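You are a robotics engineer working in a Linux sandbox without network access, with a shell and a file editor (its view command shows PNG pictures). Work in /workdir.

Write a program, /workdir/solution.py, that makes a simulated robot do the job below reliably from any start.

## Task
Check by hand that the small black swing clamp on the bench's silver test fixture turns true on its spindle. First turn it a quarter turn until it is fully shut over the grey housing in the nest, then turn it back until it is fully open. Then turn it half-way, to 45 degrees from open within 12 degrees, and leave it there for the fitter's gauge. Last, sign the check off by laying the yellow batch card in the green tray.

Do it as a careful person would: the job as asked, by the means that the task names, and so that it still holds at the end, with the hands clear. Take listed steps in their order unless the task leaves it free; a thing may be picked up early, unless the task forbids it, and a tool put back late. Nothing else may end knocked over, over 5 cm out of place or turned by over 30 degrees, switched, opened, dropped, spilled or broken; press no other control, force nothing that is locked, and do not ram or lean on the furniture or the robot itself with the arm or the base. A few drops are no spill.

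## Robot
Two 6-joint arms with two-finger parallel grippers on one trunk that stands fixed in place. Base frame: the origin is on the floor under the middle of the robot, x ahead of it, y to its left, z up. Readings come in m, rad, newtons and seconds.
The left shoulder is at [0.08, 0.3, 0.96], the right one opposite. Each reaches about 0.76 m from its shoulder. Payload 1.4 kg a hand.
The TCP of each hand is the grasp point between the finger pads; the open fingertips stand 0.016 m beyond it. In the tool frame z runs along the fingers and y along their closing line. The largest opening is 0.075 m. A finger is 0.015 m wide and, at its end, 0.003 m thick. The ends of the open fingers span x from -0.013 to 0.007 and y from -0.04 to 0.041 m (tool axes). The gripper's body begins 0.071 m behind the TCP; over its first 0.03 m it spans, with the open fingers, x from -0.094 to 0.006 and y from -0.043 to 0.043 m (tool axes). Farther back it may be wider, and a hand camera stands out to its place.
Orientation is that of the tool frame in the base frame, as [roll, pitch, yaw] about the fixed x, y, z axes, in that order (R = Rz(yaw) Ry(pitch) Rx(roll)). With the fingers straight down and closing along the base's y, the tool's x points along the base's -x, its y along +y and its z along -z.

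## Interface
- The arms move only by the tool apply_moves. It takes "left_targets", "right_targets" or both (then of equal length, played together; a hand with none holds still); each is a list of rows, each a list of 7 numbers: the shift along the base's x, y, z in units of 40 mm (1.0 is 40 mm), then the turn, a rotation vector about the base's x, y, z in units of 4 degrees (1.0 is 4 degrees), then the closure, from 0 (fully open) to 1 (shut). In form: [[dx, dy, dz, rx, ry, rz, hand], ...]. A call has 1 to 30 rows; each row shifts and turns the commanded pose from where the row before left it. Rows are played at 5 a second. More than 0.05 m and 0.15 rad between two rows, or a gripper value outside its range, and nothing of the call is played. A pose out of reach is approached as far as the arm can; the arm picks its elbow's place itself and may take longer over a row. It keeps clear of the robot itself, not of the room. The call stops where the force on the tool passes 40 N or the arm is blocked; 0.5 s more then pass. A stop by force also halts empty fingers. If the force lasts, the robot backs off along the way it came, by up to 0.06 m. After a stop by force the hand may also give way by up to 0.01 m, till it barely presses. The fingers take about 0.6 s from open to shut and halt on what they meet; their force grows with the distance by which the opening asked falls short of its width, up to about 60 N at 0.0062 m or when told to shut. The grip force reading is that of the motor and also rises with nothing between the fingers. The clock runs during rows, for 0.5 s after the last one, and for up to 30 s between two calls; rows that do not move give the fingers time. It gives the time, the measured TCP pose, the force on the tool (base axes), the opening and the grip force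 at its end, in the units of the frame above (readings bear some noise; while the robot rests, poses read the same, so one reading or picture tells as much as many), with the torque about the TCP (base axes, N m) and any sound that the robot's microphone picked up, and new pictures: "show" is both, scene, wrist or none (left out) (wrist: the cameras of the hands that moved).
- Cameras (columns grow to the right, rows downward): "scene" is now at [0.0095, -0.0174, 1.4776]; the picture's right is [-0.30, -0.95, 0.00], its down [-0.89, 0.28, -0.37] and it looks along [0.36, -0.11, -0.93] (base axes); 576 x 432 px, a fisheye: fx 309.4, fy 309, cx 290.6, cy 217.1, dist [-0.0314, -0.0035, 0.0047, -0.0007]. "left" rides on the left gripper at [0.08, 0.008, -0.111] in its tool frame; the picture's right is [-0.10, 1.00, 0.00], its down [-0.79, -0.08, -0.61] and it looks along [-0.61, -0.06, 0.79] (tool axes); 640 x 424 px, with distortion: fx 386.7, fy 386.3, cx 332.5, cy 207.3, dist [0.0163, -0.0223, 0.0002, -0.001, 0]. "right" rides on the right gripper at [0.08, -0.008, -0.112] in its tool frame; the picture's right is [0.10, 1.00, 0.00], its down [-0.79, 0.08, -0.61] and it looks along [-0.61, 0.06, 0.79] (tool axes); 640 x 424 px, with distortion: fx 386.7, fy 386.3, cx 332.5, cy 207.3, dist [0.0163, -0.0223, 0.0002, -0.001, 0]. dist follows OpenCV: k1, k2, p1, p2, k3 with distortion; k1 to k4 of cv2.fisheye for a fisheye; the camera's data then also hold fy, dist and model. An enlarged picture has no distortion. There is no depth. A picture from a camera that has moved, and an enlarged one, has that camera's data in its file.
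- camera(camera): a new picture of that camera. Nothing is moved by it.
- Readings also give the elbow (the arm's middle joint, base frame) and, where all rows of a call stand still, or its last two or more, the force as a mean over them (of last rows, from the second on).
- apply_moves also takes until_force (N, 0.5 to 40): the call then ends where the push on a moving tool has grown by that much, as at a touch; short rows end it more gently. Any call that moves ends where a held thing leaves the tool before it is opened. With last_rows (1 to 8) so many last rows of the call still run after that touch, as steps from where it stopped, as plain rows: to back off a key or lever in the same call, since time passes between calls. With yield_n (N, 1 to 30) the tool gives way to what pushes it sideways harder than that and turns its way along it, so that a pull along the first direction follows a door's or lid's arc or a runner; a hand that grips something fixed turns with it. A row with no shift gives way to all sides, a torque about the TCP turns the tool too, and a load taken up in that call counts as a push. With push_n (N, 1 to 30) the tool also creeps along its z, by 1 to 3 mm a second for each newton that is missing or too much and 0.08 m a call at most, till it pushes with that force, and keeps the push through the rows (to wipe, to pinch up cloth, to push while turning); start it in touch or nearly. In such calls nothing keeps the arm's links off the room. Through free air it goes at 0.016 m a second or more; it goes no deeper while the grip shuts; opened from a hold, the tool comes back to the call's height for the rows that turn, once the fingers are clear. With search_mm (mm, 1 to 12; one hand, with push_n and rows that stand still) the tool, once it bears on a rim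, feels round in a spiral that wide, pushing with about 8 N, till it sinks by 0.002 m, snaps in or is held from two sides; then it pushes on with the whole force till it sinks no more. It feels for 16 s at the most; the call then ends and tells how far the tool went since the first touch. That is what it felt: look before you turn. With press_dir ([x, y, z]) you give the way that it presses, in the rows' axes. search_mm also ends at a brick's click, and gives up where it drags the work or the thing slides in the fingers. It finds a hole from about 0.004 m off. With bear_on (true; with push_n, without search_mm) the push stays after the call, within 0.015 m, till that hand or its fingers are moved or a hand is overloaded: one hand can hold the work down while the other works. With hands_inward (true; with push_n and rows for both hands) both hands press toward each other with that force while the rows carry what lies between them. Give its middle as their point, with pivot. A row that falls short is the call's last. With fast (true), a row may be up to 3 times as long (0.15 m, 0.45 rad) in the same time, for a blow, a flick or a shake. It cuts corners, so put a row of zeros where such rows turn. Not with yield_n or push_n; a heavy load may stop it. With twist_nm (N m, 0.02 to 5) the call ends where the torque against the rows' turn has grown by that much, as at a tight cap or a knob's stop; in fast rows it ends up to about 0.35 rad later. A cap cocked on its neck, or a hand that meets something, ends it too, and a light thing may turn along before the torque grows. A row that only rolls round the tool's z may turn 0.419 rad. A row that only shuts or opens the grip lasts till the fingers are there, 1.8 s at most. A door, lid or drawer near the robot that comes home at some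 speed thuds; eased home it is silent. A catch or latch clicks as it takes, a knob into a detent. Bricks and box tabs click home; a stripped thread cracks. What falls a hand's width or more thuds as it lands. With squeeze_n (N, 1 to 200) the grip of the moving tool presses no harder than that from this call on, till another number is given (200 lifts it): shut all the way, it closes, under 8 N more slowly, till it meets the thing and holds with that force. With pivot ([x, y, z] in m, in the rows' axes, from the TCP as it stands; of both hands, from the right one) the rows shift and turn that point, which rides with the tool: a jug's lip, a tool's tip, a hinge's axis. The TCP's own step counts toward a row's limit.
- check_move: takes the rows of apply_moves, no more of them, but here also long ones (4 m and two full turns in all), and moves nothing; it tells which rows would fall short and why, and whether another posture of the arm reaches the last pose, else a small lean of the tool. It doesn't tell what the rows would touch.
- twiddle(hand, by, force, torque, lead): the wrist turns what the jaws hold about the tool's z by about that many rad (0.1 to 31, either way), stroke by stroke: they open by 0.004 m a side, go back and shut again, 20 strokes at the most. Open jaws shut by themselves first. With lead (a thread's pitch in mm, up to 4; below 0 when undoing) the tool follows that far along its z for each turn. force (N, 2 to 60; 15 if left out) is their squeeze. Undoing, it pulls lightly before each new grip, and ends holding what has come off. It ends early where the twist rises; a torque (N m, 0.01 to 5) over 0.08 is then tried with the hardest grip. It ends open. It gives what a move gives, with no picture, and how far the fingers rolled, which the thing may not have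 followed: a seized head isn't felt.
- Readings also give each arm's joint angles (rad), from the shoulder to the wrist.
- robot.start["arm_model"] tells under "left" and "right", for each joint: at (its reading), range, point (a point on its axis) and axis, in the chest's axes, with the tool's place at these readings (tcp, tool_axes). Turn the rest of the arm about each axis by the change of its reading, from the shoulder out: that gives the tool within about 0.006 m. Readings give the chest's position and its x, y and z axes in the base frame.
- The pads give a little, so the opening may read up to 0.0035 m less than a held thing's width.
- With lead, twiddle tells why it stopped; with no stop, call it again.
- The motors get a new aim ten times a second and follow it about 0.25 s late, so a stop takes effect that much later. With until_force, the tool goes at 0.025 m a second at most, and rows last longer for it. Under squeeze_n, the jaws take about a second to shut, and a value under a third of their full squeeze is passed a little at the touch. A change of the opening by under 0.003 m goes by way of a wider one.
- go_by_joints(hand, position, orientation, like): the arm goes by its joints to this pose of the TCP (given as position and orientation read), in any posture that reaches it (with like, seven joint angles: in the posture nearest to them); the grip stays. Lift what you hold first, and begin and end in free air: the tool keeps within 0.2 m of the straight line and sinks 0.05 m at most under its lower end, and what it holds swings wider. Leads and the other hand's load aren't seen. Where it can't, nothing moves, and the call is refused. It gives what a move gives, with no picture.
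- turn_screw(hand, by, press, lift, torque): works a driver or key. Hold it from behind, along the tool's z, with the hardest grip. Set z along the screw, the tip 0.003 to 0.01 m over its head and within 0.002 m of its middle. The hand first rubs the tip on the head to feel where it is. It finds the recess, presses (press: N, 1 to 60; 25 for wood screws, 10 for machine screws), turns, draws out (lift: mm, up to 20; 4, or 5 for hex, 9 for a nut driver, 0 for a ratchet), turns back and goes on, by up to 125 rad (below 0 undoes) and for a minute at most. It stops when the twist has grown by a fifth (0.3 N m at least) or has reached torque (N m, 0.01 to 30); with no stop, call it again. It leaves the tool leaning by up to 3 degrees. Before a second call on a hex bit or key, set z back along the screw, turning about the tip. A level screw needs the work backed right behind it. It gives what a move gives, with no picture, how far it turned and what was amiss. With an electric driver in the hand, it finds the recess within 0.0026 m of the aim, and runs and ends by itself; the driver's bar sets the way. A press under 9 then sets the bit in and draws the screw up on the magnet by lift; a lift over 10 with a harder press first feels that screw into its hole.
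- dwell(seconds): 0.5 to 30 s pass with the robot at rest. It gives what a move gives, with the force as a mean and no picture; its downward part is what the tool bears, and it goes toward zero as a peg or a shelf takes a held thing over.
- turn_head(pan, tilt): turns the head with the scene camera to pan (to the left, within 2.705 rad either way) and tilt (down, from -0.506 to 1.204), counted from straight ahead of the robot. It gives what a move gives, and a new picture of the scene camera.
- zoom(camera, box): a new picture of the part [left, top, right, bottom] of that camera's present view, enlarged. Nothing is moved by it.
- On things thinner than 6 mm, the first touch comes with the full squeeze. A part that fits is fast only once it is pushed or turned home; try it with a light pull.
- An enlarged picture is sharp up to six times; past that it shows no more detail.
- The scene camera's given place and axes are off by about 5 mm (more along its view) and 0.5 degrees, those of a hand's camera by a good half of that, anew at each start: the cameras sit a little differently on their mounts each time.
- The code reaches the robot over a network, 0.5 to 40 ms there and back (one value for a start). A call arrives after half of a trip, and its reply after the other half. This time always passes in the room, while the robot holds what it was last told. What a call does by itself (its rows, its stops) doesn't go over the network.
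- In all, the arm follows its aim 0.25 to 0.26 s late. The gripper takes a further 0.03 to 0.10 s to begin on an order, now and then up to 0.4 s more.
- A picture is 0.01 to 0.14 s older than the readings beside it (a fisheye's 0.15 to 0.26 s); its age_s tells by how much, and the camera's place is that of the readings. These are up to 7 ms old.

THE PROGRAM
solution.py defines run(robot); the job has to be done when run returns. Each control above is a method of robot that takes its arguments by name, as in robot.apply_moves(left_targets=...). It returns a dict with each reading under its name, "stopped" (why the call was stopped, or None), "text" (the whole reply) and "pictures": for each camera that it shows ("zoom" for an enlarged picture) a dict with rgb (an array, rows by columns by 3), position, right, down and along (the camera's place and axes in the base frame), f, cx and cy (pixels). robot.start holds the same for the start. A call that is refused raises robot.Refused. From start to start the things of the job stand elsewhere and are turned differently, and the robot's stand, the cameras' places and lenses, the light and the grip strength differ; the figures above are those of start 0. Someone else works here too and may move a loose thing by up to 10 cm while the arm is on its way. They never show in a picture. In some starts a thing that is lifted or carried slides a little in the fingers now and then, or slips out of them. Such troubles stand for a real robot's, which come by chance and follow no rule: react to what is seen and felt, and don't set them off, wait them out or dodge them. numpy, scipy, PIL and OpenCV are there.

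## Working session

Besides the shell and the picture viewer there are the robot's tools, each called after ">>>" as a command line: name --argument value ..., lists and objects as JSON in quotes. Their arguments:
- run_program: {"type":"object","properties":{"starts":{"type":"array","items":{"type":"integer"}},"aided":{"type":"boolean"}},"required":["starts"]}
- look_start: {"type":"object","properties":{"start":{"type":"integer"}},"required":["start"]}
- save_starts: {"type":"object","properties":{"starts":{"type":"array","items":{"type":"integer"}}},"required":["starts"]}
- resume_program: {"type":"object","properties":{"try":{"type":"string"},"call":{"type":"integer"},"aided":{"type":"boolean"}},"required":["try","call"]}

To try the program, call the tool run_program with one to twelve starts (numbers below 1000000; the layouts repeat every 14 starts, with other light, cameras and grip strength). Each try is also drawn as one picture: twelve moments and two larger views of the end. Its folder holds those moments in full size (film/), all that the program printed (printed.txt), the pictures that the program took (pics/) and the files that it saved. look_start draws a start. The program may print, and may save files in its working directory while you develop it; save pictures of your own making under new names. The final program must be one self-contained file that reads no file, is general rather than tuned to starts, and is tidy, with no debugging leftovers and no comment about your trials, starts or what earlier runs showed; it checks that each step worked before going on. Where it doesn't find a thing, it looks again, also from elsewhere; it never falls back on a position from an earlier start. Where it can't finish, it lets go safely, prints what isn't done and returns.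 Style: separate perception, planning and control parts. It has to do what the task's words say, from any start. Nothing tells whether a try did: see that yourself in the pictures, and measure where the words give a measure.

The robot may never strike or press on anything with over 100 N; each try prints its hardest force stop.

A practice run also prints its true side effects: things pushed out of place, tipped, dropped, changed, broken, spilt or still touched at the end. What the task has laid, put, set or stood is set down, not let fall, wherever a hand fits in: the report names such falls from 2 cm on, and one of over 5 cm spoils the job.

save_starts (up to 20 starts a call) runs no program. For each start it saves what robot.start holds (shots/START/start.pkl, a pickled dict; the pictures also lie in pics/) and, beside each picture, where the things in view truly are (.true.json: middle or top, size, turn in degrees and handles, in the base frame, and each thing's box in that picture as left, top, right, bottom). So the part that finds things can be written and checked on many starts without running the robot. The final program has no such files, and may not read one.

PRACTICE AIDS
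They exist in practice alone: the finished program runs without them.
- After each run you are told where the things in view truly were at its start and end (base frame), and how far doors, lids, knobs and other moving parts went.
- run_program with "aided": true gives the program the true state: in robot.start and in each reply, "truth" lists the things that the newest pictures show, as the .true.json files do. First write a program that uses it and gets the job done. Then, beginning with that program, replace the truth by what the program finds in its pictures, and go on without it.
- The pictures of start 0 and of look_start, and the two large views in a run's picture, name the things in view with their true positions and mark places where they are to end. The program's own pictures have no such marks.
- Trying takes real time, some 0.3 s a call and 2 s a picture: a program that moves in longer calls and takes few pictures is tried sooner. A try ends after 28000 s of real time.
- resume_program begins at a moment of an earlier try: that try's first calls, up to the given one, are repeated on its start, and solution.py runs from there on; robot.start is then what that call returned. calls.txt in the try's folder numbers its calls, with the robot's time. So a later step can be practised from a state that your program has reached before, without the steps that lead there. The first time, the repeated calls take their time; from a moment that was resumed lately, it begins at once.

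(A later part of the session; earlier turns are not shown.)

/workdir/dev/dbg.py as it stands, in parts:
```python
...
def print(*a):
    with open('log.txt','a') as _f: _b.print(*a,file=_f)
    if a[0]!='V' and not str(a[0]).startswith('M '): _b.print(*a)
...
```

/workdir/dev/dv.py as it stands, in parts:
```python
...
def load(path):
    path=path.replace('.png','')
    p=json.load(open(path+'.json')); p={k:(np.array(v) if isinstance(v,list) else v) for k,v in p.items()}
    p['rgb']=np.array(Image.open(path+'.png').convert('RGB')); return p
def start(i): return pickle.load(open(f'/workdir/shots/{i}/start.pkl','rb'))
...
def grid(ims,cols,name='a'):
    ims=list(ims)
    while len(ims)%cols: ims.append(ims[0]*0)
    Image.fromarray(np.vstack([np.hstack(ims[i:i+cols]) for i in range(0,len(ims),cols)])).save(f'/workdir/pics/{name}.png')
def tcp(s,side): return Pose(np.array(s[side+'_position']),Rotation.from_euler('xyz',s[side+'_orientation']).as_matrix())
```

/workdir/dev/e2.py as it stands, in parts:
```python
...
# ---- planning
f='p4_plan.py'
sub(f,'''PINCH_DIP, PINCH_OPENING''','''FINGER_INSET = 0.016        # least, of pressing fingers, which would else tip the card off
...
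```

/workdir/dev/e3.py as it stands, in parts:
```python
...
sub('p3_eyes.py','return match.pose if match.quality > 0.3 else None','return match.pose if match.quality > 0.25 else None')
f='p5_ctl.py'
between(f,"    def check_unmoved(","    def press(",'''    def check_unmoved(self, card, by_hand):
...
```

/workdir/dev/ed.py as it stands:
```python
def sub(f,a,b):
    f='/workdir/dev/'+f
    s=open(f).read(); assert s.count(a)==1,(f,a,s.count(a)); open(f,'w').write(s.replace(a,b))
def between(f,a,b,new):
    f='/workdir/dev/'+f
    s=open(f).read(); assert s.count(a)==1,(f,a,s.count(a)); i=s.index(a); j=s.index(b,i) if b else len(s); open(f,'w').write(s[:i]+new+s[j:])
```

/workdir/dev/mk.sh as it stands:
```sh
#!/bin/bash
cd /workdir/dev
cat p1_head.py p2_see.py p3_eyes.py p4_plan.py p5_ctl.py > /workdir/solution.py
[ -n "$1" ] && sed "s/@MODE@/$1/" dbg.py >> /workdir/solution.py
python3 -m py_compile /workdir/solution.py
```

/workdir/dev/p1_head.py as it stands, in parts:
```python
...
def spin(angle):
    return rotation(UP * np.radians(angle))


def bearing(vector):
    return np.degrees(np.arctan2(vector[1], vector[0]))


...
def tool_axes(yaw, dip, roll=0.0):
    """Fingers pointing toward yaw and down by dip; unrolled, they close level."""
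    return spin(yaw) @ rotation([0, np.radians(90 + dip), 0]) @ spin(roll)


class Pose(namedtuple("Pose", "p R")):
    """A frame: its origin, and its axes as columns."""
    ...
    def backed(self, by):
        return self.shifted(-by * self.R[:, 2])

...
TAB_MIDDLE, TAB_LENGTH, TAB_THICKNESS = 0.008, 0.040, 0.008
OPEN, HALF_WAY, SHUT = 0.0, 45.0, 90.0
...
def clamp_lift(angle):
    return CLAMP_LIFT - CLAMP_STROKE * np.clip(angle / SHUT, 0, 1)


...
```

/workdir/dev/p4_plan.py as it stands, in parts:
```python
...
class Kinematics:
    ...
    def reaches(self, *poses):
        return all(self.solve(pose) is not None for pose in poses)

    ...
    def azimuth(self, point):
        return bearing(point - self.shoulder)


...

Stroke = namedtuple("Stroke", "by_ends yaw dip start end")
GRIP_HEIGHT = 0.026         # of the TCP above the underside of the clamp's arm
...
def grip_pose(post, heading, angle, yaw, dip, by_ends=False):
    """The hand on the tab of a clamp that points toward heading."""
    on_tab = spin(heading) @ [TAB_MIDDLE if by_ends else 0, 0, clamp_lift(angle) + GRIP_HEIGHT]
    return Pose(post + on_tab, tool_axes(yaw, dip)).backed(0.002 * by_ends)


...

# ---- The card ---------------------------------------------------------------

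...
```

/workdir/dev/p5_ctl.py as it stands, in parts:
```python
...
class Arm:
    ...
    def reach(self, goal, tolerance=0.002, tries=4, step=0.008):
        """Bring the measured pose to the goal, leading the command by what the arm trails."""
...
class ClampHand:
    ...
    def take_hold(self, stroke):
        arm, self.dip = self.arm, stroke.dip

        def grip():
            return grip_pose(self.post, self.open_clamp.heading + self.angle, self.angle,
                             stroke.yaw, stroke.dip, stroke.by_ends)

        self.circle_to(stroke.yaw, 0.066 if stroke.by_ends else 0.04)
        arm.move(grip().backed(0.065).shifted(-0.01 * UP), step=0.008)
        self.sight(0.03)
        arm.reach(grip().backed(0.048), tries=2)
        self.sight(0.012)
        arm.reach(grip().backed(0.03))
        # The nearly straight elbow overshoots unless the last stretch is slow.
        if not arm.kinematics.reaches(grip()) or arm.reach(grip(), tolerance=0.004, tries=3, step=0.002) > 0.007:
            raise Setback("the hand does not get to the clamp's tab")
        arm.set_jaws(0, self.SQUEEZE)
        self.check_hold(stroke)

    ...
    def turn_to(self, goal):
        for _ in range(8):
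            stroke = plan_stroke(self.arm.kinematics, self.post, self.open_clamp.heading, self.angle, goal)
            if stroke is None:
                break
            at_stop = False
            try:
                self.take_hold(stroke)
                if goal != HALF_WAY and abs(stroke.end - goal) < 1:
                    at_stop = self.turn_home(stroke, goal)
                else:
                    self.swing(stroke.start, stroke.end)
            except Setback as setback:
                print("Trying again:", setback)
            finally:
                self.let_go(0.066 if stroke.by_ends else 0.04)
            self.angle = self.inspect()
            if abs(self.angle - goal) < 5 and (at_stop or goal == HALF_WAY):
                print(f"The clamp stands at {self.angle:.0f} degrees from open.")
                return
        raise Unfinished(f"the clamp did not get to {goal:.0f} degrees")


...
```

View /workdir/runs/030_start110/film.png

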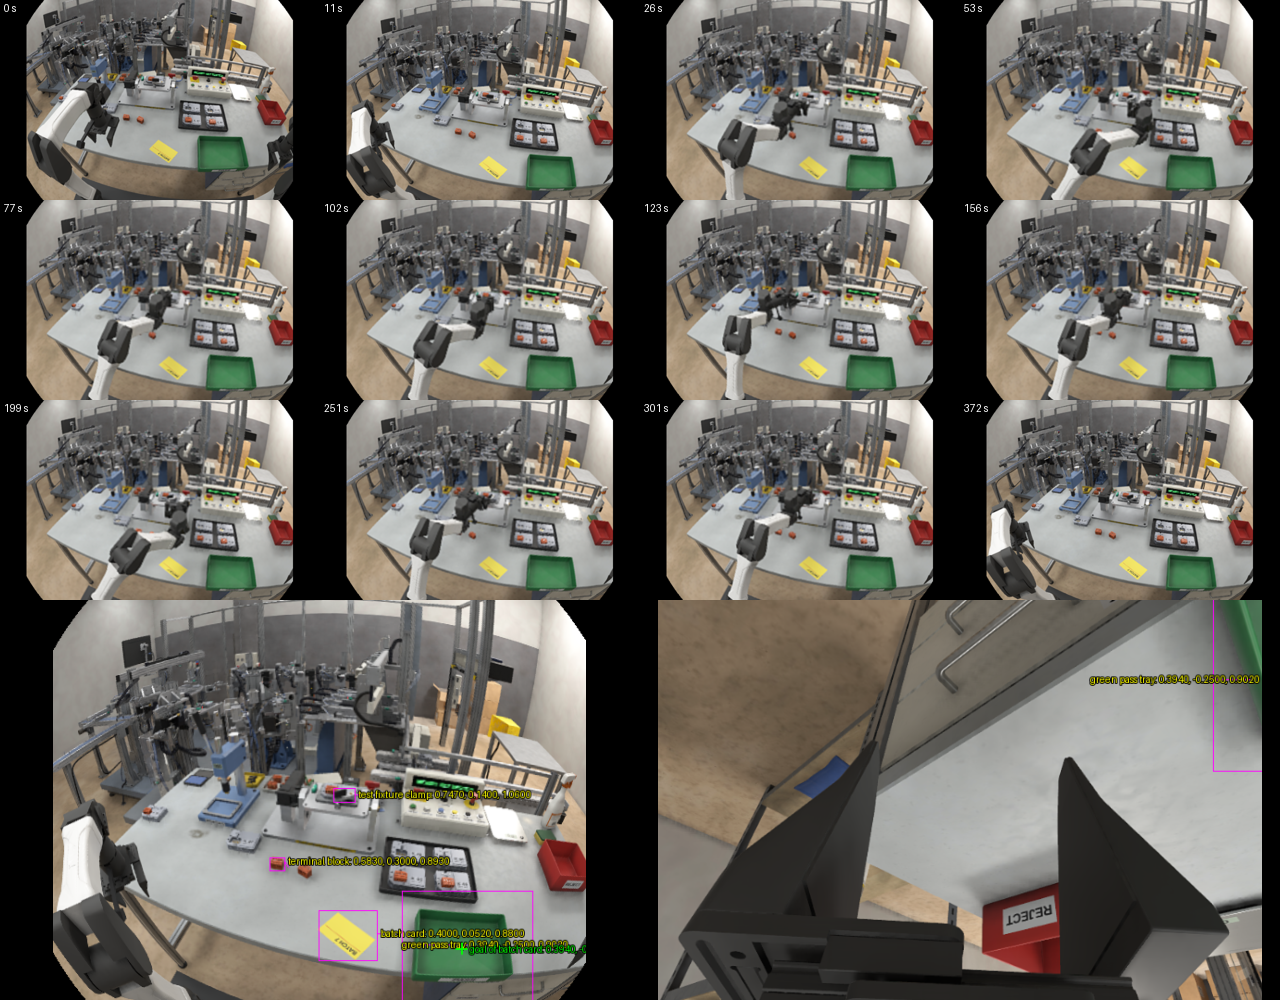

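```bash
cd /workdir/dev; cat > t24.py <<'EOF'
from dv import *
d='/workdir/runs/030_start110/pics/'
fs=sorted(glob.glob(d+'*.png'))
print([f.split('/')[-1][:-4] for f in fs])
ims=[]
for f in fs:
    if 'zoom' in f and int(f.split('/')[-1][:3])>30:
        p=load(f); h,w=p['rgb'].shape[:2]
        im=cv2.resize(p['rgb'][h//4:3*h//4,w//4:3*w//4],(300,300),interpolation=cv2.INTER_CUBIC)
        cv2.putText(im,f.split('/')[-1][:3],(5,20),0,.7,(255,255,0),2); ims.append(im)
    if 'left' in f:
        p=load(f); print(f[-12:],np.round(p['position'],3),round(bearing(p['along'])))
grid(ims,4)
K=Kinematics(start(12),'left')
for x in (0.753,0.757,0.761,0.765):
  for back in (0,0.004,0.008):
    post=np.array([x,0.155,1.035]); az=K.azimuth(post); out=[]
    for dip,bend in ((-4,.7),(-8,.7),(-8,.6),(-8,.45),(-12,.45)):
        def lim(way):
            y=az
            while K.bend(grip_pose(post,-45,45,y+way,dip,way>0).backed(back if way<0 else 0))>=bend: y+=way
            return round(y)
        out.append((lim(-1),lim(1)))
    print(x,back,out)
EOF
python3 t24.py
```

```text
['000_left', '000_right', '000_scene', '004_scene', '006_scene', '007_zoom', '008_scene', '010_scene', '011_zoom', '012_zoom', '016_left', '018_left', '022_left', '026_left', '037_zoom', '041_left', '045_left', '062_zoom', '066_left', '070_left', '081_zoom', '085_left', '087_left', '106_zoom', '109_left', '112_left', '122_zoom', '126_left', '129_left', '151_zoom', '154_left', '157_left', '167_zoom', '170_left', '172_left', '193_zoom', '197_left', '199_left', '208_zoom', '211_left', '213_left', '219_zoom']
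000_left.png [0.226 0.307 1.146] -6
016_left.png [0.533 0.205 0.961] -16
018_left.png [0.584 0.193 0.96 ] -16
022_left.png [0.597 0.203 0.954] -23
026_left.png [0.619 0.196 0.968] -23
041_left.png [0.642 0.275 0.954] -51
045_left.png [0.66  0.259 0.967] -51
066_left.png [0.583 0.153 0.949] -4
070_left.png [0.616 0.161 0.959] -5
085_left.png [0.613 0.081 0.942] 22
087_left.png [0.642 0.095 0.965] 21
109_left.png [0.61  0.212 0.943] -25
112_left.png [0.628 0.202 0.95 ] -24
126_left.png [0.612 0.082 0.946] 19
129_left.png [0.636 0.095 0.958] 20
154_left.png [0.619 0.23  0.943] -32
157_left.png [0.633 0.218 0.951] -31
170_left.png [0.602 0.08  0.954] 20
172_left.png [0.627 0.094 0.969] 20
197_left.png [0.619 0.233 0.945] -33
199_left.png [0.632 0.223 0.948] -33
211_left.png [0.603 0.075 0.953] 22
213_left.png [0.628 0.089 0.968] 22
0.753 0 [(-47, 20), (-49, 23), (-52, 25), (-54, 28), (-55, 28)]
0.753 0.004 [(-48, 20), (-50, 23), (-53, 25), (-55, 28), (-56, 28)]
0.753 0.008 [(-50, 20), (-52, 23), (-54, 25), (-56, 28), (-57, 28)]
0.757 0 [(-45, 18), (-47, 21), (-50, 23), (-52, 26), (-53, 27)]
0.757 0.004 [(-46, 18), (-49, 21), (-51, 23), (-54, 26), (-54, 27)]
0.757 0.008 [(-48, 18), (-50, 21), (-52, 23), (-55, 26), (-55, 27)]
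0.761 0 [(-43, 16), (-46, 19), (-48, 22), (-51, 24), (-52, 25)]
0.761 0.004 [(-45, 16), (-47, 19), (-50, 22), (-52, 24), (-53, 25)]
0.761 0.008 [(-46, 16), (-48, 19), (-51, 22), (-53, 24), (-54, 25)]
0.765 0 [(-41, 14), (-44, 17), (-46, 20), (-49, 22), (-50, 24)]
0.765 0.004 [(-43, 14), (-45, 17), (-48, 20), (-50, 22), (-51, 24)]
0.765 0.008 [(-44, 14), (-47, 17), (-49, 20), (-51, 22), (-52, 24)]
```

View /workdir/pics/a.png

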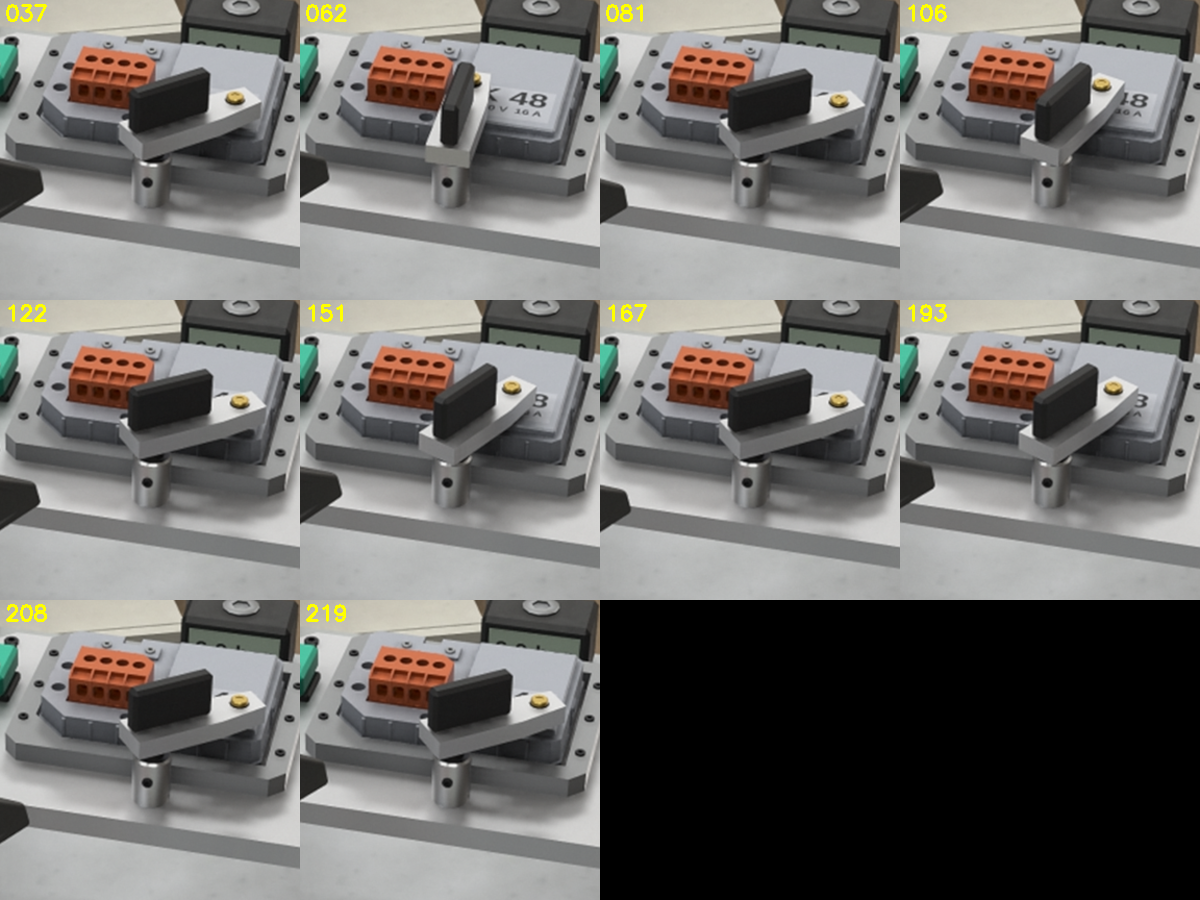

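```bash
cd /workdir/dev; cat > t25.py <<'EOF'
import re,glob,numpy as np,ast,os
rows=[]
for f in sorted(glob.glob('/workdir/runs/0[123]*_start*/log.txt')+glob.glob('/workdir/runs/01*_start*/printed.txt')):
    grip=None
    for l in open(f):
        m=re.match(r'M (\d+) (\w) (\S+) (\[.*?\]) yaw(\S+) e (\[.*?\]) F (\[.*?\]) Tz (\S+) w (\S+) el(\S+).* ang (\S+)',l)
        if not m: continue
        yaw,tz,w,el,ang=(float(m[i]) for i in(5,8,9,10,11))
        if m[3].startswith('set_jaws<take_hold'): grip=(yaw,ang,w,el) if w>.03 else None
        elif m[3].startswith('swing') and grip:
            d=yaw-grip[0]; way=np.sign(d)
            rows.append((int(way),round((grip[0]-grip[1])*way),f.split('/')[3],'turn',round(d),'slip',round((d-(ang-grip[1]))*way,1),'Tz',tz,'w',grip[2],w,'el',grip[3])); grip=None
for r in sorted(rows):
    if r[0]<0 or abs(r[6])>2.5: print(*r)
print(len(rows))
EOF
python3 t25.py
```

```text
-1 0 017_start4 turn -37 slip 0.1 Tz 0.21 w 0.0391 0.0391 el 0.58
-1 0 017_start6 turn -34 slip -0.3 Tz 0.28 w 0.0396 0.0396 el 0.78
-1 0 027_start16 turn -27 slip -0.4 Tz 0.15 w 0.0394 0.0394 el 0.62
-1 0 027_start21 turn -36 slip 0.5 Tz 0.16 w 0.0394 0.0394 el 0.89
-1 0 027_start41 turn -35 slip 0.1 Tz 0.18 w 0.0396 0.0396 el 0.81
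-1 0 027_start60 turn -33 slip -0.1 Tz 0.31 w 0.0396 0.0396 el 0.71
-1 1 017_start7 turn -36 slip 0.4 Tz 0.18 w 0.0394 0.0394 el 0.89
-1 1 027_start49 turn -33 slip -0.2 Tz 0.06 w 0.0392 0.0392 el 0.93
-1 1 031_start110 turn -6 slip 0.1 Tz 0.16 w 0.0396 0.0397 el 0.99
-1 3 017_start2 turn -30 slip -0.0 Tz 0.15 w 0.0396 0.0394 el 0.71
-1 3 027_start25 turn -31 slip 0.3 Tz 0.07 w 0.0396 0.0396 el 0.66
-1 3 029_start34 turn -38 slip 0.4 Tz 0.25 w 0.0394 0.0394 el 0.78
-1 3 029_start38 turn -33 slip 0.3 Tz 0.15 w 0.0396 0.0393 el 0.8
-1 4 029_start35 turn -39 slip 0.4 Tz 0.17 w 0.0395 0.0395 el 0.88
-1 7 017_start1 turn -36 slip -0.1 Tz 0.23 w 0.0394 0.0394 el 0.57
-1 7 029_start32 turn -40 slip -0.1 Tz 0.23 w 0.0394 0.0398 el 0.76
-1 7 029_start37 turn -30 slip -1.6 Tz 0.2 w 0.0406 0.0403 el 0.77
-1 8 029_start39 turn -32 slip -0.4 Tz 0.12 w 0.0398 0.0398 el 0.78
-1 9 029_start16 turn -33 slip 0.3 Tz 0.12 w 0.0385 0.0385 el 0.72
-1 10 031_start101 turn -32 slip -0.3 Tz 0.13 w 0.04 0.04 el 0.62
-1 12 027_start68 turn -29 slip 2.9 Tz 0.24 w 0.0394 0.0391 el 0.6
-1 12 029_start36 turn -34 slip 2.5 Tz 0.2 w 0.0398 0.0394 el 0.65
-1 12 029_start40 turn -31 slip 8.5 Tz 0.19 w 0.0402 0.0394 el 0.57
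-1 12 031_start103 turn -33 slip 4.9 Tz 0.22 w 0.04 0.0398 el 0.79
-1 14 029_start33 turn -36 slip 1.1 Tz 0.18 w 0.0398 0.0394 el 0.64
-1 14 031_start110 turn -32 slip 5.5 Tz 0.28 w 0.0401 0.0394 el 0.49
1 -19 017_start5 turn 40 slip -3.1 Tz -0.09 w 0.0394 0.0388 el 1.16
1 -19 027_start49 turn 66 slip -4.3 Tz -0.06 w 0.0388 0.0376 el 1.21
1 -18 017_start4 turn 63 slip -3.1 Tz -0.04 w 0.0394 0.0391 el 1.22
1 -18 029_start35 turn 63 slip -3.5 Tz -0.13 w 0.0385 0.038 el 1.2
1 -18 029_start38 turn 56 slip -3.0 Tz 0.0 w 0.0386 0.0383 el 1.25
1 -18 031_start103 turn 48 slip -3.7 Tz 0.08 w 0.0394 0.0389 el 1.19
78
```

```bash
cd /workdir/dev; cat > /tmp/e.py <<'EOF'
from ed import *
between('p4_plan.py','Stroke = namedtuple(','# ---- The card','''Stroke = namedtuple("Stroke", "by_ends back yaw dip start end")
GRIP_HEIGHT = 0.026         # of the TCP above the underside of the clamp's arm
MOST_SKEW = 9               # of the tab held by its ends; past its diagonal it creeps round in the jaws
MOST_ALIGNING = 14          # turn that closing on the tab's faces may give it
# By this much the TCP stays short of the tab, to gain reach, when it holds the ends or the faces.
ENDS_BACK, FACES_BACK = 0.003, 0.008
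# Dips of the hand and least bends of the elbow, from the most comfortable to the farthest reaching.
# Pointing upward lowers the wrist; a straighter elbow makes its friction read as a greater force.
GRIP_POSTURES = ((-4, 0.7), (-4, 0.6), (-8, 0.6), (-8, 0.45))


def grip_pose(post, heading, angle, yaw, dip, by_ends=False):
    """The hand on the tab of a clamp that points toward heading."""
    on_tab = spin(heading) @ [TAB_MIDDLE if by_ends else 0, 0, clamp_lift(angle) + GRIP_HEIGHT]
    return Pose(post + on_tab, tool_axes(yaw, dip))


def grip_range(kinematics, post, open_heading, faces_back, wanted):
    """A dip, and the least and greatest yaw with which the hand then gets to the tab."""
    azimuth = kinematics.azimuth(post)
    post = post + spin(azimuth) @ [0.004, 0, 0]

    def limit(dip, bend, way, back):
        yaw, heading = azimuth, open_heading + HALF_WAY
        while kinematics.bend(grip_pose(post, heading, HALF_WAY, yaw + way, dip, way > 0).backed(back)) >= bend:
            yaw += way
        return yaw

    for dip, bend in GRIP_POSTURES:
        low, high = limit(dip, bend, -1, faces_back), limit(dip, bend, 1, ENDS_BACK)
        if high - low >= wanted:
            break
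    return dip, low, high


def plan_stroke(kinematics, post, open_heading, angle, goal):
    """The grip that takes the clamp nearest to the goal without letting go, or None."""
    # Shutting it home takes the firmer grip; only opening needs nearly a quarter turn's range.
    faces_back, wanted = (FACES_BACK, 83) if goal == OPEN else (0, 75)
    dip, low, high = grip_range(kinematics, post, open_heading, faces_back, wanted)
    strokes = []
    yaw, last_yaw = np.clip(open_heading + np.array([angle, goal]), low, high)
    if abs(yaw - open_heading - angle) <= MOST_ALIGNING:
        strokes.append(Stroke(False, faces_back, yaw, dip, yaw - open_heading, last_yaw - open_heading))
    square = open_heading + 90
    skew = max(np.clip(square + goal - high, 0, MOST_SKEW), square + angle - high)
    by_ends = Stroke(True, ENDS_BACK, square + angle - skew, dip, angle, min(goal, high + skew - square))
    if skew <= MOST_SKEW:
        strokes.append(by_ends)
    strokes = [stroke for stroke in strokes if abs(stroke.end - goal) < max(abs(angle - goal) - 4, 1)]
    if not strokes and goal == OPEN and skew < 20:
        # A hold this askew has to last only until a square one is in reach.
        return by_ends._replace(end=angle - skew)
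    return min(strokes, key=lambda stroke: abs(stroke.end - goal), default=None)


''')
sub('p5_ctl.py','''        # The nearly straight elbow overshoots unless the last stretch is slow.
        if not arm.kinematics.reaches(grip()) or arm.reach(grip(), tolerance=0.004, tries=3, step=0.002) > 0.007:
''','''        # The nearly straight elbow overshoots unless the last stretch is slow.
        goal = grip().backed(stroke.back)
        if not arm.kinematics.reaches(goal) or arm.reach(goal, tolerance=0.004, tries=3, step=0.002) > 0.007:
''')
sub('p5_ctl.py','''        for _ in range(8):
            stroke =''','''        for _ in range(10):
            stroke =''')
sub('p5_ctl.py','{self.angle:.0f} degrees from open','{round(self.angle)} degrees from open')
EOF
PYTHONPATH=. python3 /tmp/e.py; cat > t26.py <<'EOF'
from dv import *
K=Kinematics(start(12),'left')
for y in (0.152,0.202,0.252,0.302):
  for x in (0.735,0.745,0.755,0.762,0.77,0.78):
    post=np.array([x,y,1.04]); a=0; out=[]
    for goal in (90,0,45):
        for k in range(6):
            s=plan_stroke(K,post,-90,a,goal)
            if s is None: out.append('NONE'); break
            sk=(a-s.yaw) if s.by_ends else s.start-a
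            out.append('%s%d/%d>%d'%('E' if s.by_ends else 'F',s.dip,round(sk),round(s.end)))
            a=s.end if abs(s.end-goal)<1 else s.end+1.5*np.sign(a-goal)
            if abs(a-goal)<(5 if goal==45 else 1): break
        out.append('|')
    print(y,x,*out)
EOF
python3 t26.py
```

```text
0.152 0.735 E-4/9>35 F-4/4>90 | F-4/0>34 E-4/8>0 | E-4/9>35 F-4/4>45 |
0.152 0.745 E-8/9>35 F-8/4>90 | F-8/0>33 E-8/5>0 | E-8/9>35 F-8/4>45 |
0.152 0.755 E-8/9>33 F-8/8>90 | F-8/0>37 E-8/14>24 E-8/2>0 | E-8/9>33 F-8/8>45 |
0.152 0.762 E-8/9>30 F-8/14>90 | F-8/0>40 NONE | F-8/0>45 |
0.152 0.77 E-8/9>26 NONE | E-8/8>0 | E-8/9>26 NONE |
0.152 0.78 E-8/9>21 NONE | E-8/8>0 | E-8/9>21 NONE |
0.202 0.735 E-4/9>43 F-4/0>90 | F-4/0>36 E-4/4>0 | E-4/9>43 |
0.202 0.745 E-4/9>38 F-4/6>90 | F-4/0>38 E-4/7>0 | E-4/9>38 F-4/6>45 |
0.202 0.755 E-8/9>39 F-8/4>90 | F-8/0>38 E-8/8>0 | E-8/9>39 F-8/4>45 |
0.202 0.762 E-8/9>38 F-8/6>90 | F-8/0>40 E-8/13>29 E-8/2>0 | E-8/9>38 F-8/6>45 |
0.202 0.77 E-8/9>35 F-8/12>90 | F-8/0>43 E-8/18>26 E-8/2>0 | E-8/9>35 F-8/12>46 |
0.202 0.78 E-8/9>30 NONE | E-8/8>0 | E-8/9>30 NONE |
0.252 0.735 E-4/9>49 F-4/0>90 | F-4/0>38 E-4/0>0 | E-4/5>45 |
0.252 0.745 E-4/9>45 F-4/0>90 | F-4/0>42 E-4/8>0 | E-4/9>45 |
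0.252 0.755 E-4/9>43 F-4/4>90 | F-8/0>42 E-8/8>0 | E-4/9>43 |
0.252 0.762 E-8/9>42 F-8/6>90 | F-8/0>42 E-8/8>0 | E-8/9>42 |
0.252 0.77 E-8/9>41 F-8/8>90 | F-8/0>45 E-8/14>32 E-8/2>0 | E-8/9>41 NONE |
0.252 0.78 E-8/9>37 NONE | E-8/8>0 | E-8/9>37 NONE |
0.302 0.735 E-4/9>54 F-4/0>90 | F-4/0>42 E-4/0>0 | E-4/0>45 |
0.302 0.745 E-4/9>50 F-4/0>90 | F-4/0>45 E-4/6>0 | E-4/4>45 |
0.302 0.755 E-4/9>48 F-4/2>90 | F-8/0>45 E-8/6>0 | E-4/6>45 |
0.302 0.762 E-8/9>47 F-8/4>90 | F-8/0>46 E-8/8>0 | E-8/7>45 |
0.302 0.77 E-8/9>46 F-8/6>90 | F-8/0>49 E-8/14>37 E-8/2>0 | E-8/8>45 |
0.302 0.78 E-8/9>41 NONE | E-8/8>0 | E-8/9>41 NONE |
```

```bash
cd /workdir/dev; cat > /tmp/e.py <<'EOF'
from ed import *
between('p4_plan.py','    square = open_heading + 90\n','    return min(strokes','''    square, gap = open_heading + 90, 90 - (high - low)
    # While it shuts, the clamp's friction holds that creep back, so more skew may bridge a wide gap.
    most_skew = np.clip(gap - 4, MOST_SKEW, 2 * MOST_SKEW) if goal > angle else MOST_SKEW
    skew = max(np.clip(square + goal - high, 0, most_skew), square + angle - high)
    by_ends = Stroke(True, ENDS_BACK, square + angle - skew, dip, angle, min(goal, high + skew - square))
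    if skew <= most_skew:
        strokes.append(by_ends)
    strokes = [stroke for stroke in strokes if abs(stroke.end - goal) < max(abs(angle - goal) - 4, 1)]
    if not strokes and goal == OPEN and skew < 3 * MOST_SKEW:
        # A hold this askew has to last only until a square one is in reach.
        return by_ends._replace(end=angle - skew)
''')
sub('p4_plan.py','(-8, 0.6), (-8, 0.45))','(-8, 0.6), (-10, 0.45))')
sub('p5_ctl.py','''            if abs(self.angle - goal) < 5 and (at_stop or goal == HALF_WAY):''','''            if abs(self.angle - goal) < (6 if goal == HALF_WAY else 5 * at_stop):''')
EOF
PYTHONPATH=. python3 /tmp/e.py; sed -i 's/(5 if goal==45/(6 if goal==45/' t26.py; python3 t26.py; ./mk.sh clamp
```

```text
0.152 0.735 E-4/9>35 F-4/4>90 | F-4/0>34 E-4/8>0 | E-4/9>35 F-4/4>45 |
0.152 0.745 E-8/9>35 F-8/4>90 | F-10/0>33 E-10/5>0 | E-8/9>35 F-8/4>45 |
0.152 0.755 E-10/9>34 F-10/6>90 | F-10/0>36 E-10/12>25 E-10/2>0 | E-10/9>34 F-10/6>45 |
0.152 0.762 E-10/15>37 F-10/6>90 | F-10/0>39 E-10/18>22 E-10/2>0 | E-10/15>37 F-10/6>45 |
0.152 0.77 E-10/18>36 F-10/10>90 | F-10/0>42 E-10/25>18 E-10/2>0 | E-10/18>36 F-10/10>45 |
0.152 0.78 E-10/18>31 NONE | E-10/16>13 E-10/2>0 | E-10/18>31 NONE |
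0.202 0.735 E-4/9>43 F-4/0>90 | F-4/0>36 E-4/4>0 | E-4/9>43 |
0.202 0.745 E-4/9>38 F-4/6>90 | F-4/0>38 E-4/7>0 | E-4/9>38 F-4/6>45 |
0.202 0.755 E-8/9>39 F-8/4>90 | F-10/0>37 E-10/6>0 | E-8/9>39 F-8/4>45 |
0.202 0.762 E-10/9>39 F-10/4>90 | F-10/0>40 E-10/12>30 E-10/2>0 | E-10/9>39 F-10/4>45 |
0.202 0.77 E-10/14>41 F-10/6>90 | F-10/0>43 E-10/17>27 E-10/2>0 | E-10/14>41 |
0.202 0.78 E-10/18>40 F-10/12>90 | F-10/0>47 E-10/26>22 E-10/2>0 | E-10/18>40 NONE |
0.252 0.735 E-4/9>49 F-4/0>90 | F-4/0>38 E-4/0>0 | E-4/5>45 |
0.252 0.745 E-4/9>45 F-4/0>90 | F-4/0>42 E-4/8>0 | E-4/9>45 |
0.252 0.755 E-4/9>43 F-4/4>90 | F-8/0>42 E-8/8>0 | E-4/9>43 |
0.252 0.762 E-8/10>43 F-8/6>90 | F-10/0>42 E-10/8>0 | E-8/10>43 |
0.252 0.77 E-10/10>43 F-10/6>90 | F-10/0>45 E-10/14>33 E-10/2>0 | E-10/10>43 |
0.252 0.78 E-10/18>46 F-10/6>90 | F-10/0>49 E-10/22>28 E-10/2>0 | E-10/17>45 |
0.302 0.735 E-4/9>54 F-4/0>90 | F-4/0>42 E-4/0>0 | E-4/0>45 |
0.302 0.745 E-4/9>50 F-4/0>90 | F-4/0>45 E-4/6>0 | E-4/4>45 |
0.302 0.755 E-4/9>48 F-4/2>90 | F-8/0>45 E-8/6>0 | E-4/6>45 |
0.302 0.762 E-8/9>47 F-8/4>90 | F-10/0>45 E-10/6>0 | E-8/7>45 |
0.302 0.77 E-10/9>47 F-10/4>90 | F-10/0>48 E-10/12>38 E-10/2>0 | E-10/7>45 |
0.302 0.78 E-10/18>51 F-10/6>90 | F-10/0>52 E-10/20>33 E-10/2>0 | E-10/12>45 |
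```

>>> run_program --starts '[110,40,103,36,31,66]' --aided true

```text
start 110: the program ran to its end; ended at 247 s after 121 calls; force stops 0; side effects: none; picture: runs/034_start110/film.png
truly, at the start (base frame, m): test fixture clamp middle [0.738, 0.137, 1.064], turned to 0.0 degrees (shut 90.0, open 0.0); batch card middle [0.4, 0.052, 0.88], turned 59.0 degrees; green pass tray middle [0.394, -0.25, 0.902], turned -89.0 degrees; terminal block middle [0.583, 0.3, 0.893], turned -87.0 degrees; terminal block middle [0.578, 0.21, 0.893], turned -114.0 degrees; switch housing middle [0.648, 0.45, 0.892], turned -87.0 degrees
truly, at the end (base frame, m): test fixture clamp middle [0.749, 0.141, 1.06], turned to 44.8 degrees (shut 90.0, open 0.0); batch card middle [0.4, 0.052, 0.88], turned 59.0 degrees; green pass tray middle [0.394, -0.25, 0.902], turned -89.0 degrees; test fixture clamp spindle middle [0.738, 0.152, 1.041], slid to 0.004 (shut 0.0, open 0.008); terminal block middle [0.792, 0.183, 1.04], turned -90.0 degrees; test fixture clamp pad middle [0.769, 0.121, 1.048], slid to -0.0 (shut 0.0, open 0.003); test fixture tilting table middle [0.793, 0.163, 1.01], turned to 0.0 degrees (shut 0.0, open 65.0); switch housing middle [0.804, 0.161, 1.031], turned -90.0 degrees; terminal block middle [0.578, 0.21, 0.893], turned -114.0 degrees; terminal block middle [0.583, 0.3, 0.893], turned -87.0 degrees; terminal block middle [0.603, -0.066, 0.905], turned -90.0 degrees; switch housing middle [0.721, -0.088, 0.896], turned -92.0 degrees; switch housing middle [0.615, -0.088, 0.896], turned -90.0 degrees; press ram middle [0.784, 0.573, 1.074], slid to -0.0 (shut -0.001, open 0.052); air valve middle [1.015, 0.068, 0.953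], turned to 90.0 degrees (shut 0.0, open 90.0); black parts tray middle [0.668, -0.16, 0.891], turned -90.0 degrees
truly, parts that move: test fixture clamp turns from 90 (shut) to 0 (open) degrees: 0 at the start, 0 to 90 on the way, 44.8 at the end; press ram slides from -1 (shut) to 52 (open) mm: -0 at the start, -0 to -0 on the way, -0 at the end; press lever turns from 0 (shut) to 70 (open) degrees: -0 at the start, -0 to -0 on the way, -0 at the end; test fixture clamp spindle slides from 0 (shut) to 8 (open) mm: 0 at the start, 0 to 8 on the way, 4 at the end; test fixture tilting table turns from 0 (shut) to 65 (open) degrees: 0 at the start, 0 to 0 on the way, 0 at the end; test fixture clamp pad slides from 0 (shut) to 3 (open) mm: -0 at the start, -0 to 1.2 on the way, -0 at the end; air valve turns from 0 (shut) to 90 (open) degrees: 90 at the start, 90 to 90 on the way, 90 at the end; main switch turns from 0 (shut) to 90 (open) degrees: 90 at the start, 90 to 90 on the way, 90 at the end
The clamp stands at 91 degrees from open.
The clamp stands at 0 degrees from open.
The clamp stands at 45 degrees from open.
Done.

start 40: the program ran to its end; ended at 249 s after 124 calls; force stops 0; side effects: none; picture: runs/034_start40/film.png
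truly, at the start (base frame, m): test fixture clamp middle [0.738, 0.137, 1.064], turned to 0.0 degrees (shut 90.0, open 0.0); batch card middle [0.4, 0.052, 0.88], turned 59.0 degrees; green pass tray middle [0.394, -0.25, 0.902], turned -89.0 degrees; terminal block middle [0.583, 0.3, 0.893], turned -87.0 degrees; terminal block middle [0.578, 0.21, 0.893], turned -114.0 degrees; switch housing middle [0.648, 0.45, 0.892], turned -87.0 degrees
truly, at the end (base frame, m): test fixture clamp middle [0.749, 0.141, 1.06], turned to 44.3 degrees (shut 90.0, open 0.0); batch card middle [0.4, 0.052, 0.88], turned 59.0 degrees; green pass tray middle [0.394, -0.25, 0.902], turned -89.0 degrees; test fixture clamp spindle middle [0.738, 0.152, 1.041], slid to 0.0039 (shut 0.0, open 0.008); terminal block middle [0.792, 0.182, 1.04], turned -90.0 degrees; test fixture clamp pad middle [0.769, 0.121, 1.048], slid to -0.0 (shut 0.0, open 0.003); test fixture tilting table middle [0.793, 0.163, 1.01], turned to 0.0 degrees (shut 0.0, open 65.0); switch housing middle [0.804, 0.161, 1.031], turned -90.0 degrees; terminal block middle [0.578, 0.21, 0.893], turned -114.0 degrees; terminal block middle [0.583, 0.3, 0.893], turned -87.0 degrees; terminal block middle [0.603, -0.066, 0.905], turned -90.0 degrees; switch housing middle [0.721, -0.088, 0.896], turned -92.0 degrees; switch housing middle [0.615, -0.088, 0.896], turned -90.0 degrees; press ram middle [0.784, 0.573, 1.074], slid to -0.0 (shut -0.001, open 0.052); air valve middle [1.015, 0.068, 0.953], turned to 90.0 degrees (shut 0.0, open 90.0); black parts tray middle [0.668, -0.16, 0.891], turned -90.0 degrees
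truly, parts that move: test fixture clamp turns from 90 (shut) to 0 (open) degrees: 0 at the start, 0 to 90 on the way, 44.3 at the end; press ram slides from -1 (shut) to 52 (open) mm: -0 at the start, -0 to -0 on the way, -0 at the end; press lever turns from 0 (shut) to 70 (open) degrees: -0 at the start, -0 to -0 on the way, -0 at the end; test fixture clamp spindle slides from 0 (shut) to 8 (open) mm: 0 at the start, 0 to 8 on the way, 3.9 at the end; test fixture tilting table turns from 0 (shut) to 65 (open) degrees: 0 at the start, 0 to 0 on the way, 0 at the end; test fixture clamp pad slides from 0 (shut) to 3 (open) mm: -0 at the start, -0 to 1.2 on the way, -0 at the end; air valve turns from 0 (shut) to 90 (open) degrees: 90 at the start, 90 to 90 on the way, 90 at the end; main switch turns from 0 (shut) to 90 (open) degrees: 90 at the start, 90 to 90 on the way, 90 at the end
The clamp stands at 90 degrees from open.
The clamp stands at 0 degrees from open.
The clamp stands at 45 degrees from open.
Done.

start 103: the program ran to its end; ended at 228 s after 116 calls; force stops 0; side effects: none; picture: runs/034_start103/film.png
truly, at the start (base frame, m): test fixture clamp middle [0.738, 0.187, 1.064], turned to 0.0 degrees (shut 90.0, open 0.0); batch card middle [0.452, 0.101, 0.88], turned -144.0 degrees; green pass tray middle [0.473, -0.199, 0.902], turned -98.0 degrees; terminal block middle [0.65, 0.315, 0.893], turned -87.0 degrees; terminal block middle [0.645, 0.225, 0.893], turned -114.0 degrees; top drawer middle [0.552, -0.505, 0.676], slid to 0.0 (shut 0.0, open 0.42); switch housing middle [0.648, 0.5, 0.892], turned -87.0 degrees; terminal block middle [0.669, -0.196, 0.905], turned -87.0 degrees; switch housing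 middle [0.682, -0.217, 0.896], turned -87.0 degrees
truly, at the end (base frame, m): test fixture clamp middle [0.749, 0.191, 1.06], turned to 44.5 degrees (shut 90.0, open 0.0); batch card middle [0.452, 0.101, 0.88], turned -144.0 degrees; green pass tray middle [0.473, -0.199, 0.902], turned -98.0 degrees; test fixture clamp spindle middle [0.738, 0.202, 1.041], slid to 0.004 (shut 0.0, open 0.008); terminal block middle [0.792, 0.232, 1.04], turned -90.0 degrees; test fixture clamp pad middle [0.769, 0.171, 1.048], slid to -0.0 (shut 0.0, open 0.003); test fixture tilting table middle [0.793, 0.213, 1.01], turned to 0.0 degrees (shut 0.0, open 65.0); switch housing middle [0.804, 0.211, 1.031], turned -90.0 degrees; terminal block middle [0.645, 0.225, 0.893], turned -114.0 degrees; terminal block middle [0.65, 0.315, 0.893], turned -87.0 degrees; switch housing middle [0.648, 0.5, 0.892], turned -87.0 degrees; terminal block middle [0.67, -0.051, 0.905], turned -90.0 degrees; press ram middle [0.784, 0.623, 1.074], slid to -0.0 (shut -0.001, open 0.052); switch housing middle [0.682, -0.073, 0.896], turned -90.0 degrees; air valve middle [1.015, 0.118, 0.953], turned to 90.0 degrees (shut 0.0, open 90.0); switch housing middle [0.788, -0.073, 0.896], turned -92.0 degrees
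truly, parts that move: test fixture clamp turns from 90 (shut) to 0 (open) degrees: 0 at the start, 0 to 90 on the way, 44.5 at the end; top drawer slides from 0 (shut) to 420 (open) mm: 0 at the start, 0 to 0 on the way, 0 at the end; press ram slides from -1 (shut) to 52 (open) mm: -0 at the start, -0 to -0 on the way, -0 at the end; test fixture clamp spindle slides from 0 (shut) to 8 (open) mm: 0 at the start, 0 to 8 on the way, 4 at the end; press lever turns from 0 (shut) to 70 (open) degrees: -0 at the start, -0 to -0 on the way, -0 at the end; test fixture tilting table turns from 0 (shut) to 65 (open) degrees: 0 at the start, 0 to 0 on the way, 0 at the end; test fixture clamp pad slides from 0 (shut) to 3 (open) mm: -0 at the start, -0 to 1.2 on the way, -0 at the end; air valve turns from 0 (shut) to 90 (open) degrees: 90 at the start, 90 to 90 on the way, 90 at the end
The clamp stands at 90 degrees from open.
The clamp stands at 0 degrees from open.
The clamp stands at 45 degrees from open.
Done.

start 36: the program ran to its end; ended at 228 s after 115 calls; force stops 0; side effects: none; picture: runs/034_start36/film.png
truly, at the start (base frame, m): test fixture clamp middle [0.738, 0.187, 1.064], turned to 0.0 degrees (shut 90.0, open 0.0); batch card middle [0.435, 0.082, 0.88], turned 138.0 degrees; green pass tray middle [0.437, -0.167, 0.902], turned 111.0 degrees; terminal block middle [0.645, 0.233, 0.893], turned -114.0 degrees; top drawer middle [0.552, -0.505, 0.676], slid to 0.0 (shut 0.0, open 0.42); terminal block middle [0.65, 0.323, 0.893], turned -87.0 degrees; terminal block middle [0.669, -0.188, 0.905], turned -87.0 degrees; switch housing middle [0.682, -0.209, 0.896], turned -87.0 degrees; switch housing middle [0.648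, 0.5, 0.892], turned -87.0 degrees
truly, at the end (base frame, m): test fixture clamp middle [0.749, 0.191, 1.06], turned to 44.5 degrees (shut 90.0, open 0.0); batch card middle [0.435, 0.082, 0.88], turned 138.0 degrees; green pass tray middle [0.437, -0.167, 0.902], turned 111.0 degrees; test fixture clamp spindle middle [0.738, 0.202, 1.041], slid to 0.004 (shut 0.0, open 0.008); terminal block middle [0.792, 0.233, 1.04], turned -90.0 degrees; test fixture clamp pad middle [0.769, 0.171, 1.048], slid to -0.0 (shut 0.0, open 0.003); test fixture tilting table middle [0.793, 0.213, 1.01], turned to 0.0 degrees (shut 0.0, open 65.0); switch housing middle [0.804, 0.211, 1.031], turned -90.0 degrees; terminal block middle [0.645, 0.233, 0.893], turned -114.0 degrees; terminal block middle [0.65, 0.323, 0.893], turned -87.0 degrees; switch housing middle [0.648, 0.5, 0.892], turned -87.0 degrees; terminal block middle [0.67, -0.043, 0.905], turned -90.0 degrees; press ram middle [0.784, 0.623, 1.074], slid to -0.0 (shut -0.001, open 0.052); switch housing middle [0.682, -0.065, 0.896], turned -90.0 degrees; air valve middle [1.015, 0.118, 0.953], turned to 90.0 degrees (shut 0.0, open 90.0); switch housing middle [0.788, -0.065, 0.896], turned -92.0 degrees
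truly, parts that move: test fixture clamp turns from 90 (shut) to 0 (open) degrees: 0 at the start, 0 to 90 on the way, 44.5 at the end; top drawer slides from 0 (shut) to 420 (open) mm: 0 at the start, 0 to 0 on the way, 0 at the end; press ram slides from -1 (shut) to 52 (open) mm: -0 at the start, -0 to -0 on the way, -0 at the end; test fixture clamp spindle slides from 0 (shut) to 8 (open) mm: 0 at the start, 0 to 8 on the way, 4 at the end; press lever turns from 0 (shut) to 70 (open) degrees: -0 at the start, -0 to -0 on the way, -0 at the end; test fixture tilting table turns from 0 (shut) to 65 (open) degrees: 0 at the start, 0 to 0 on the way, 0 at the end; test fixture clamp pad slides from 0 (shut) to 3 (open) mm: -0 at the start, -0 to 1.2 on the way, -0 at the end; air valve turns from 0 (shut) to 90 (open) degrees: 90 at the start, 90 to 90 on the way, 90 at the end
The clamp stands at 90 degrees from open.
The clamp stands at 0 degrees from open.
The clamp stands at 44 degrees from open.
Done.

start 31: the program ran to its end; ended at 229 s after 114 calls; force stops 0; side effects: none; picture: runs/034_start31/film.png
truly, at the start (base frame, m): test fixture clamp middle [0.738, 0.137, 1.064], turned to 0.0 degrees (shut 90.0, open 0.0); batch card middle [0.418, -0.078, 0.88], turned -68.0 degrees; green pass tray middle [0.478, -0.313, 0.902], turned 100.0 degrees; terminal block middle [0.65, 0.201, 0.893], turned -87.0 degrees; terminal block middle [0.645, 0.111, 0.893], turned -114.0 degrees; top drawer middle [0.552, -0.555, 0.676], slid to 0.0 (shut 0.0, open 0.42); terminal block middle [0.669, -0.31, 0.905], turned -87.0 degrees; switch housing middle [0.682, -0.331, 0.896], turned -87.0 degrees; switch housing middle [0.648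, 0.45, 0.892], turned -87.0 degrees; switch housing middle [0.682, -0.187, 0.896], turned -90.0 degrees; terminal block middle [0.67, -0.165, 0.905], turned -90.0 degrees
truly, at the end (base frame, m): test fixture clamp middle [0.748, 0.141, 1.06], turned to 40.6 degrees (shut 90.0, open 0.0); batch card middle [0.418, -0.078, 0.88], turned -68.0 degrees; green pass tray middle [0.478, -0.313, 0.902], turned 100.0 degrees; test fixture clamp spindle middle [0.738, 0.152, 1.041], slid to 0.0036 (shut 0.0, open 0.008); terminal block middle [0.792, 0.182, 1.04], turned -90.0 degrees; test fixture clamp pad middle [0.767, 0.119, 1.048], slid to -0.0 (shut 0.0, open 0.003); test fixture tilting table middle [0.793, 0.163, 1.01], turned to 0.0 degrees (shut 0.0, open 65.0); switch housing middle [0.804, 0.161, 1.031], turned -90.0 degrees; terminal block middle [0.65, 0.201, 0.893], turned -87.0 degrees; terminal block middle [0.645, 0.111, 0.893], turned -114.0 degrees; switch housing middle [0.648, 0.45, 0.892], turned -87.0 degrees; press ram middle [0.784, 0.573, 1.074], slid to -0.0 (shut -0.001, open 0.052); air valve middle [1.015, 0.068, 0.953], turned to 90.0 degrees (shut 0.0, open 90.0); press lever middle [0.779, 0.618, 1.196], turned to -0.0 degrees (shut 0.0, open 70.0); terminal block middle [0.67, -0.165, 0.905], turned -90.0 degrees
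truly, parts that move: test fixture clamp turns from 90 (shut) to 0 (open) degrees: 0 at the start, 0 to 90 on the way, 40.6 at the end; top drawer slides from 0 (shut) to 420 (open) mm: 0 at the start, 0 to 0 on the way, 0 at the end; press ram slides from -1 (shut) to 52 (open) mm: -0 at the start, -0 to -0 on the way, -0 at the end; press lever turns from 0 (shut) to 70 (open) degrees: -0 at the start, -0 to -0 on the way, -0 at the end; test fixture clamp spindle slides from 0 (shut) to 8 (open) mm: 0 at the start, 0 to 8 on the way, 3.6 at the end; test fixture tilting table turns from 0 (shut) to 65 (open) degrees: 0 at the start, 0 to 0 on the way, 0 at the end; test fixture clamp pad slides from 0 (shut) to 3 (open) mm: -0 at the start, -0 to 1.2 on the way, -0 at the end; air valve turns from 0 (shut) to 90 (open) degrees: 90 at the start, 90 to 90 on the way, 90 at the end
The clamp stands at 91 degrees from open.
The clamp stands at 0 degrees from open.
The clamp stands at 41 degrees from open.
Done.

start 66: the program ran to its end; ended at 197 s after 99 calls; force stops 0; side effects: none; picture: runs/034_start66/film.png
truly, at the start (base frame, m): test fixture clamp middle [0.738, 0.237, 1.064], turned to 0.0 degrees (shut 90.0, open 0.0); batch card middle [0.478, 0.003, 0.88], turned -6.0 degrees; green pass tray middle [0.436, -0.34, 0.902], turned 58.0 degrees; terminal block middle [0.65, 0.303, 0.893], turned -87.0 degrees; terminal block middle [0.645, 0.213, 0.893], turned -114.0 degrees; switch housing middle [0.648, 0.55, 0.892], turned -87.0 degrees
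truly, at the end (base frame, m): test fixture clamp middle [0.749, 0.241, 1.06], turned to 45.7 degrees (shut 90.0, open 0.0); batch card middle [0.478, 0.003, 0.88], turned -6.0 degrees; green pass tray middle [0.436, -0.34, 0.902], turned 58.0 degrees; test fixture clamp spindle middle [0.738, 0.252, 1.04], slid to 0.0041 (shut 0.0, open 0.008); terminal block middle [0.792, 0.283, 1.04], turned -90.0 degrees; test fixture clamp pad middle [0.77, 0.221, 1.047], slid to -0.0 (shut 0.0, open 0.003); test fixture tilting table middle [0.793, 0.263, 1.01], turned to 0.0 degrees (shut 0.0, open 65.0); switch housing middle [0.804, 0.261, 1.031], turned -90.0 degrees; terminal block middle [0.65, 0.303, 0.893], turned -87.0 degrees; terminal block middle [0.645, 0.213, 0.893], turned -114.0 degrees; switch housing middle [0.648, 0.55, 0.892], turned -87.0 degrees; press ram middle [0.784, 0.673, 1.074], slid to -0.0 (shut -0.001, open 0.052); air valve middle [1.015, 0.168, 0.953], turned to 90.0 degrees (shut 0.0, open 90.0); terminal block middle [0.67, -0.063, 0.905], turned -90.0 degrees; press lever middle [0.779, 0.718, 1.196], turned to -0.0 degrees (shut 0.0, open 70.0)
truly, parts that move: test fixture clamp turns from 90 (shut) to 0 (open) degrees: 0 at the start, 0 to 90 on the way, 45.7 at the end; test fixture clamp spindle slides from 0 (shut) to 8 (open) mm: 0 at the start, 0 to 8 on the way, 4.1 at the end; press ram slides from -1 (shut) to 52 (open) mm: -0 at the start, -0 to -0 on the way, -0 at the end; test fixture tilting table turns from 0 (shut) to 65 (open) degrees: 0 at the start, 0 to 0 on the way, 0 at the end; test fixture clamp pad slides from 0 (shut) to 3 (open) mm: -0 at the start, -0 to 1.2 on the way, -0 at the end; press lever turns from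 0 (shut) to 70 (open) degrees: -0 at the start, -0 to -0 on the way, -0 at the end; air valve turns from 0 (shut) to 90 (open) degrees: 90 at the start, 90 to 90 on the way, 90 at the end; main switch turns from 0 (shut) to 90 (open) degrees: 90 at the start, 90 to 90 on the way, 90 at the end
The clamp stands at 90 degrees from open.
The clamp stands at 0 degrees from open.
The clamp stands at 46 degrees from open.
Done.
```

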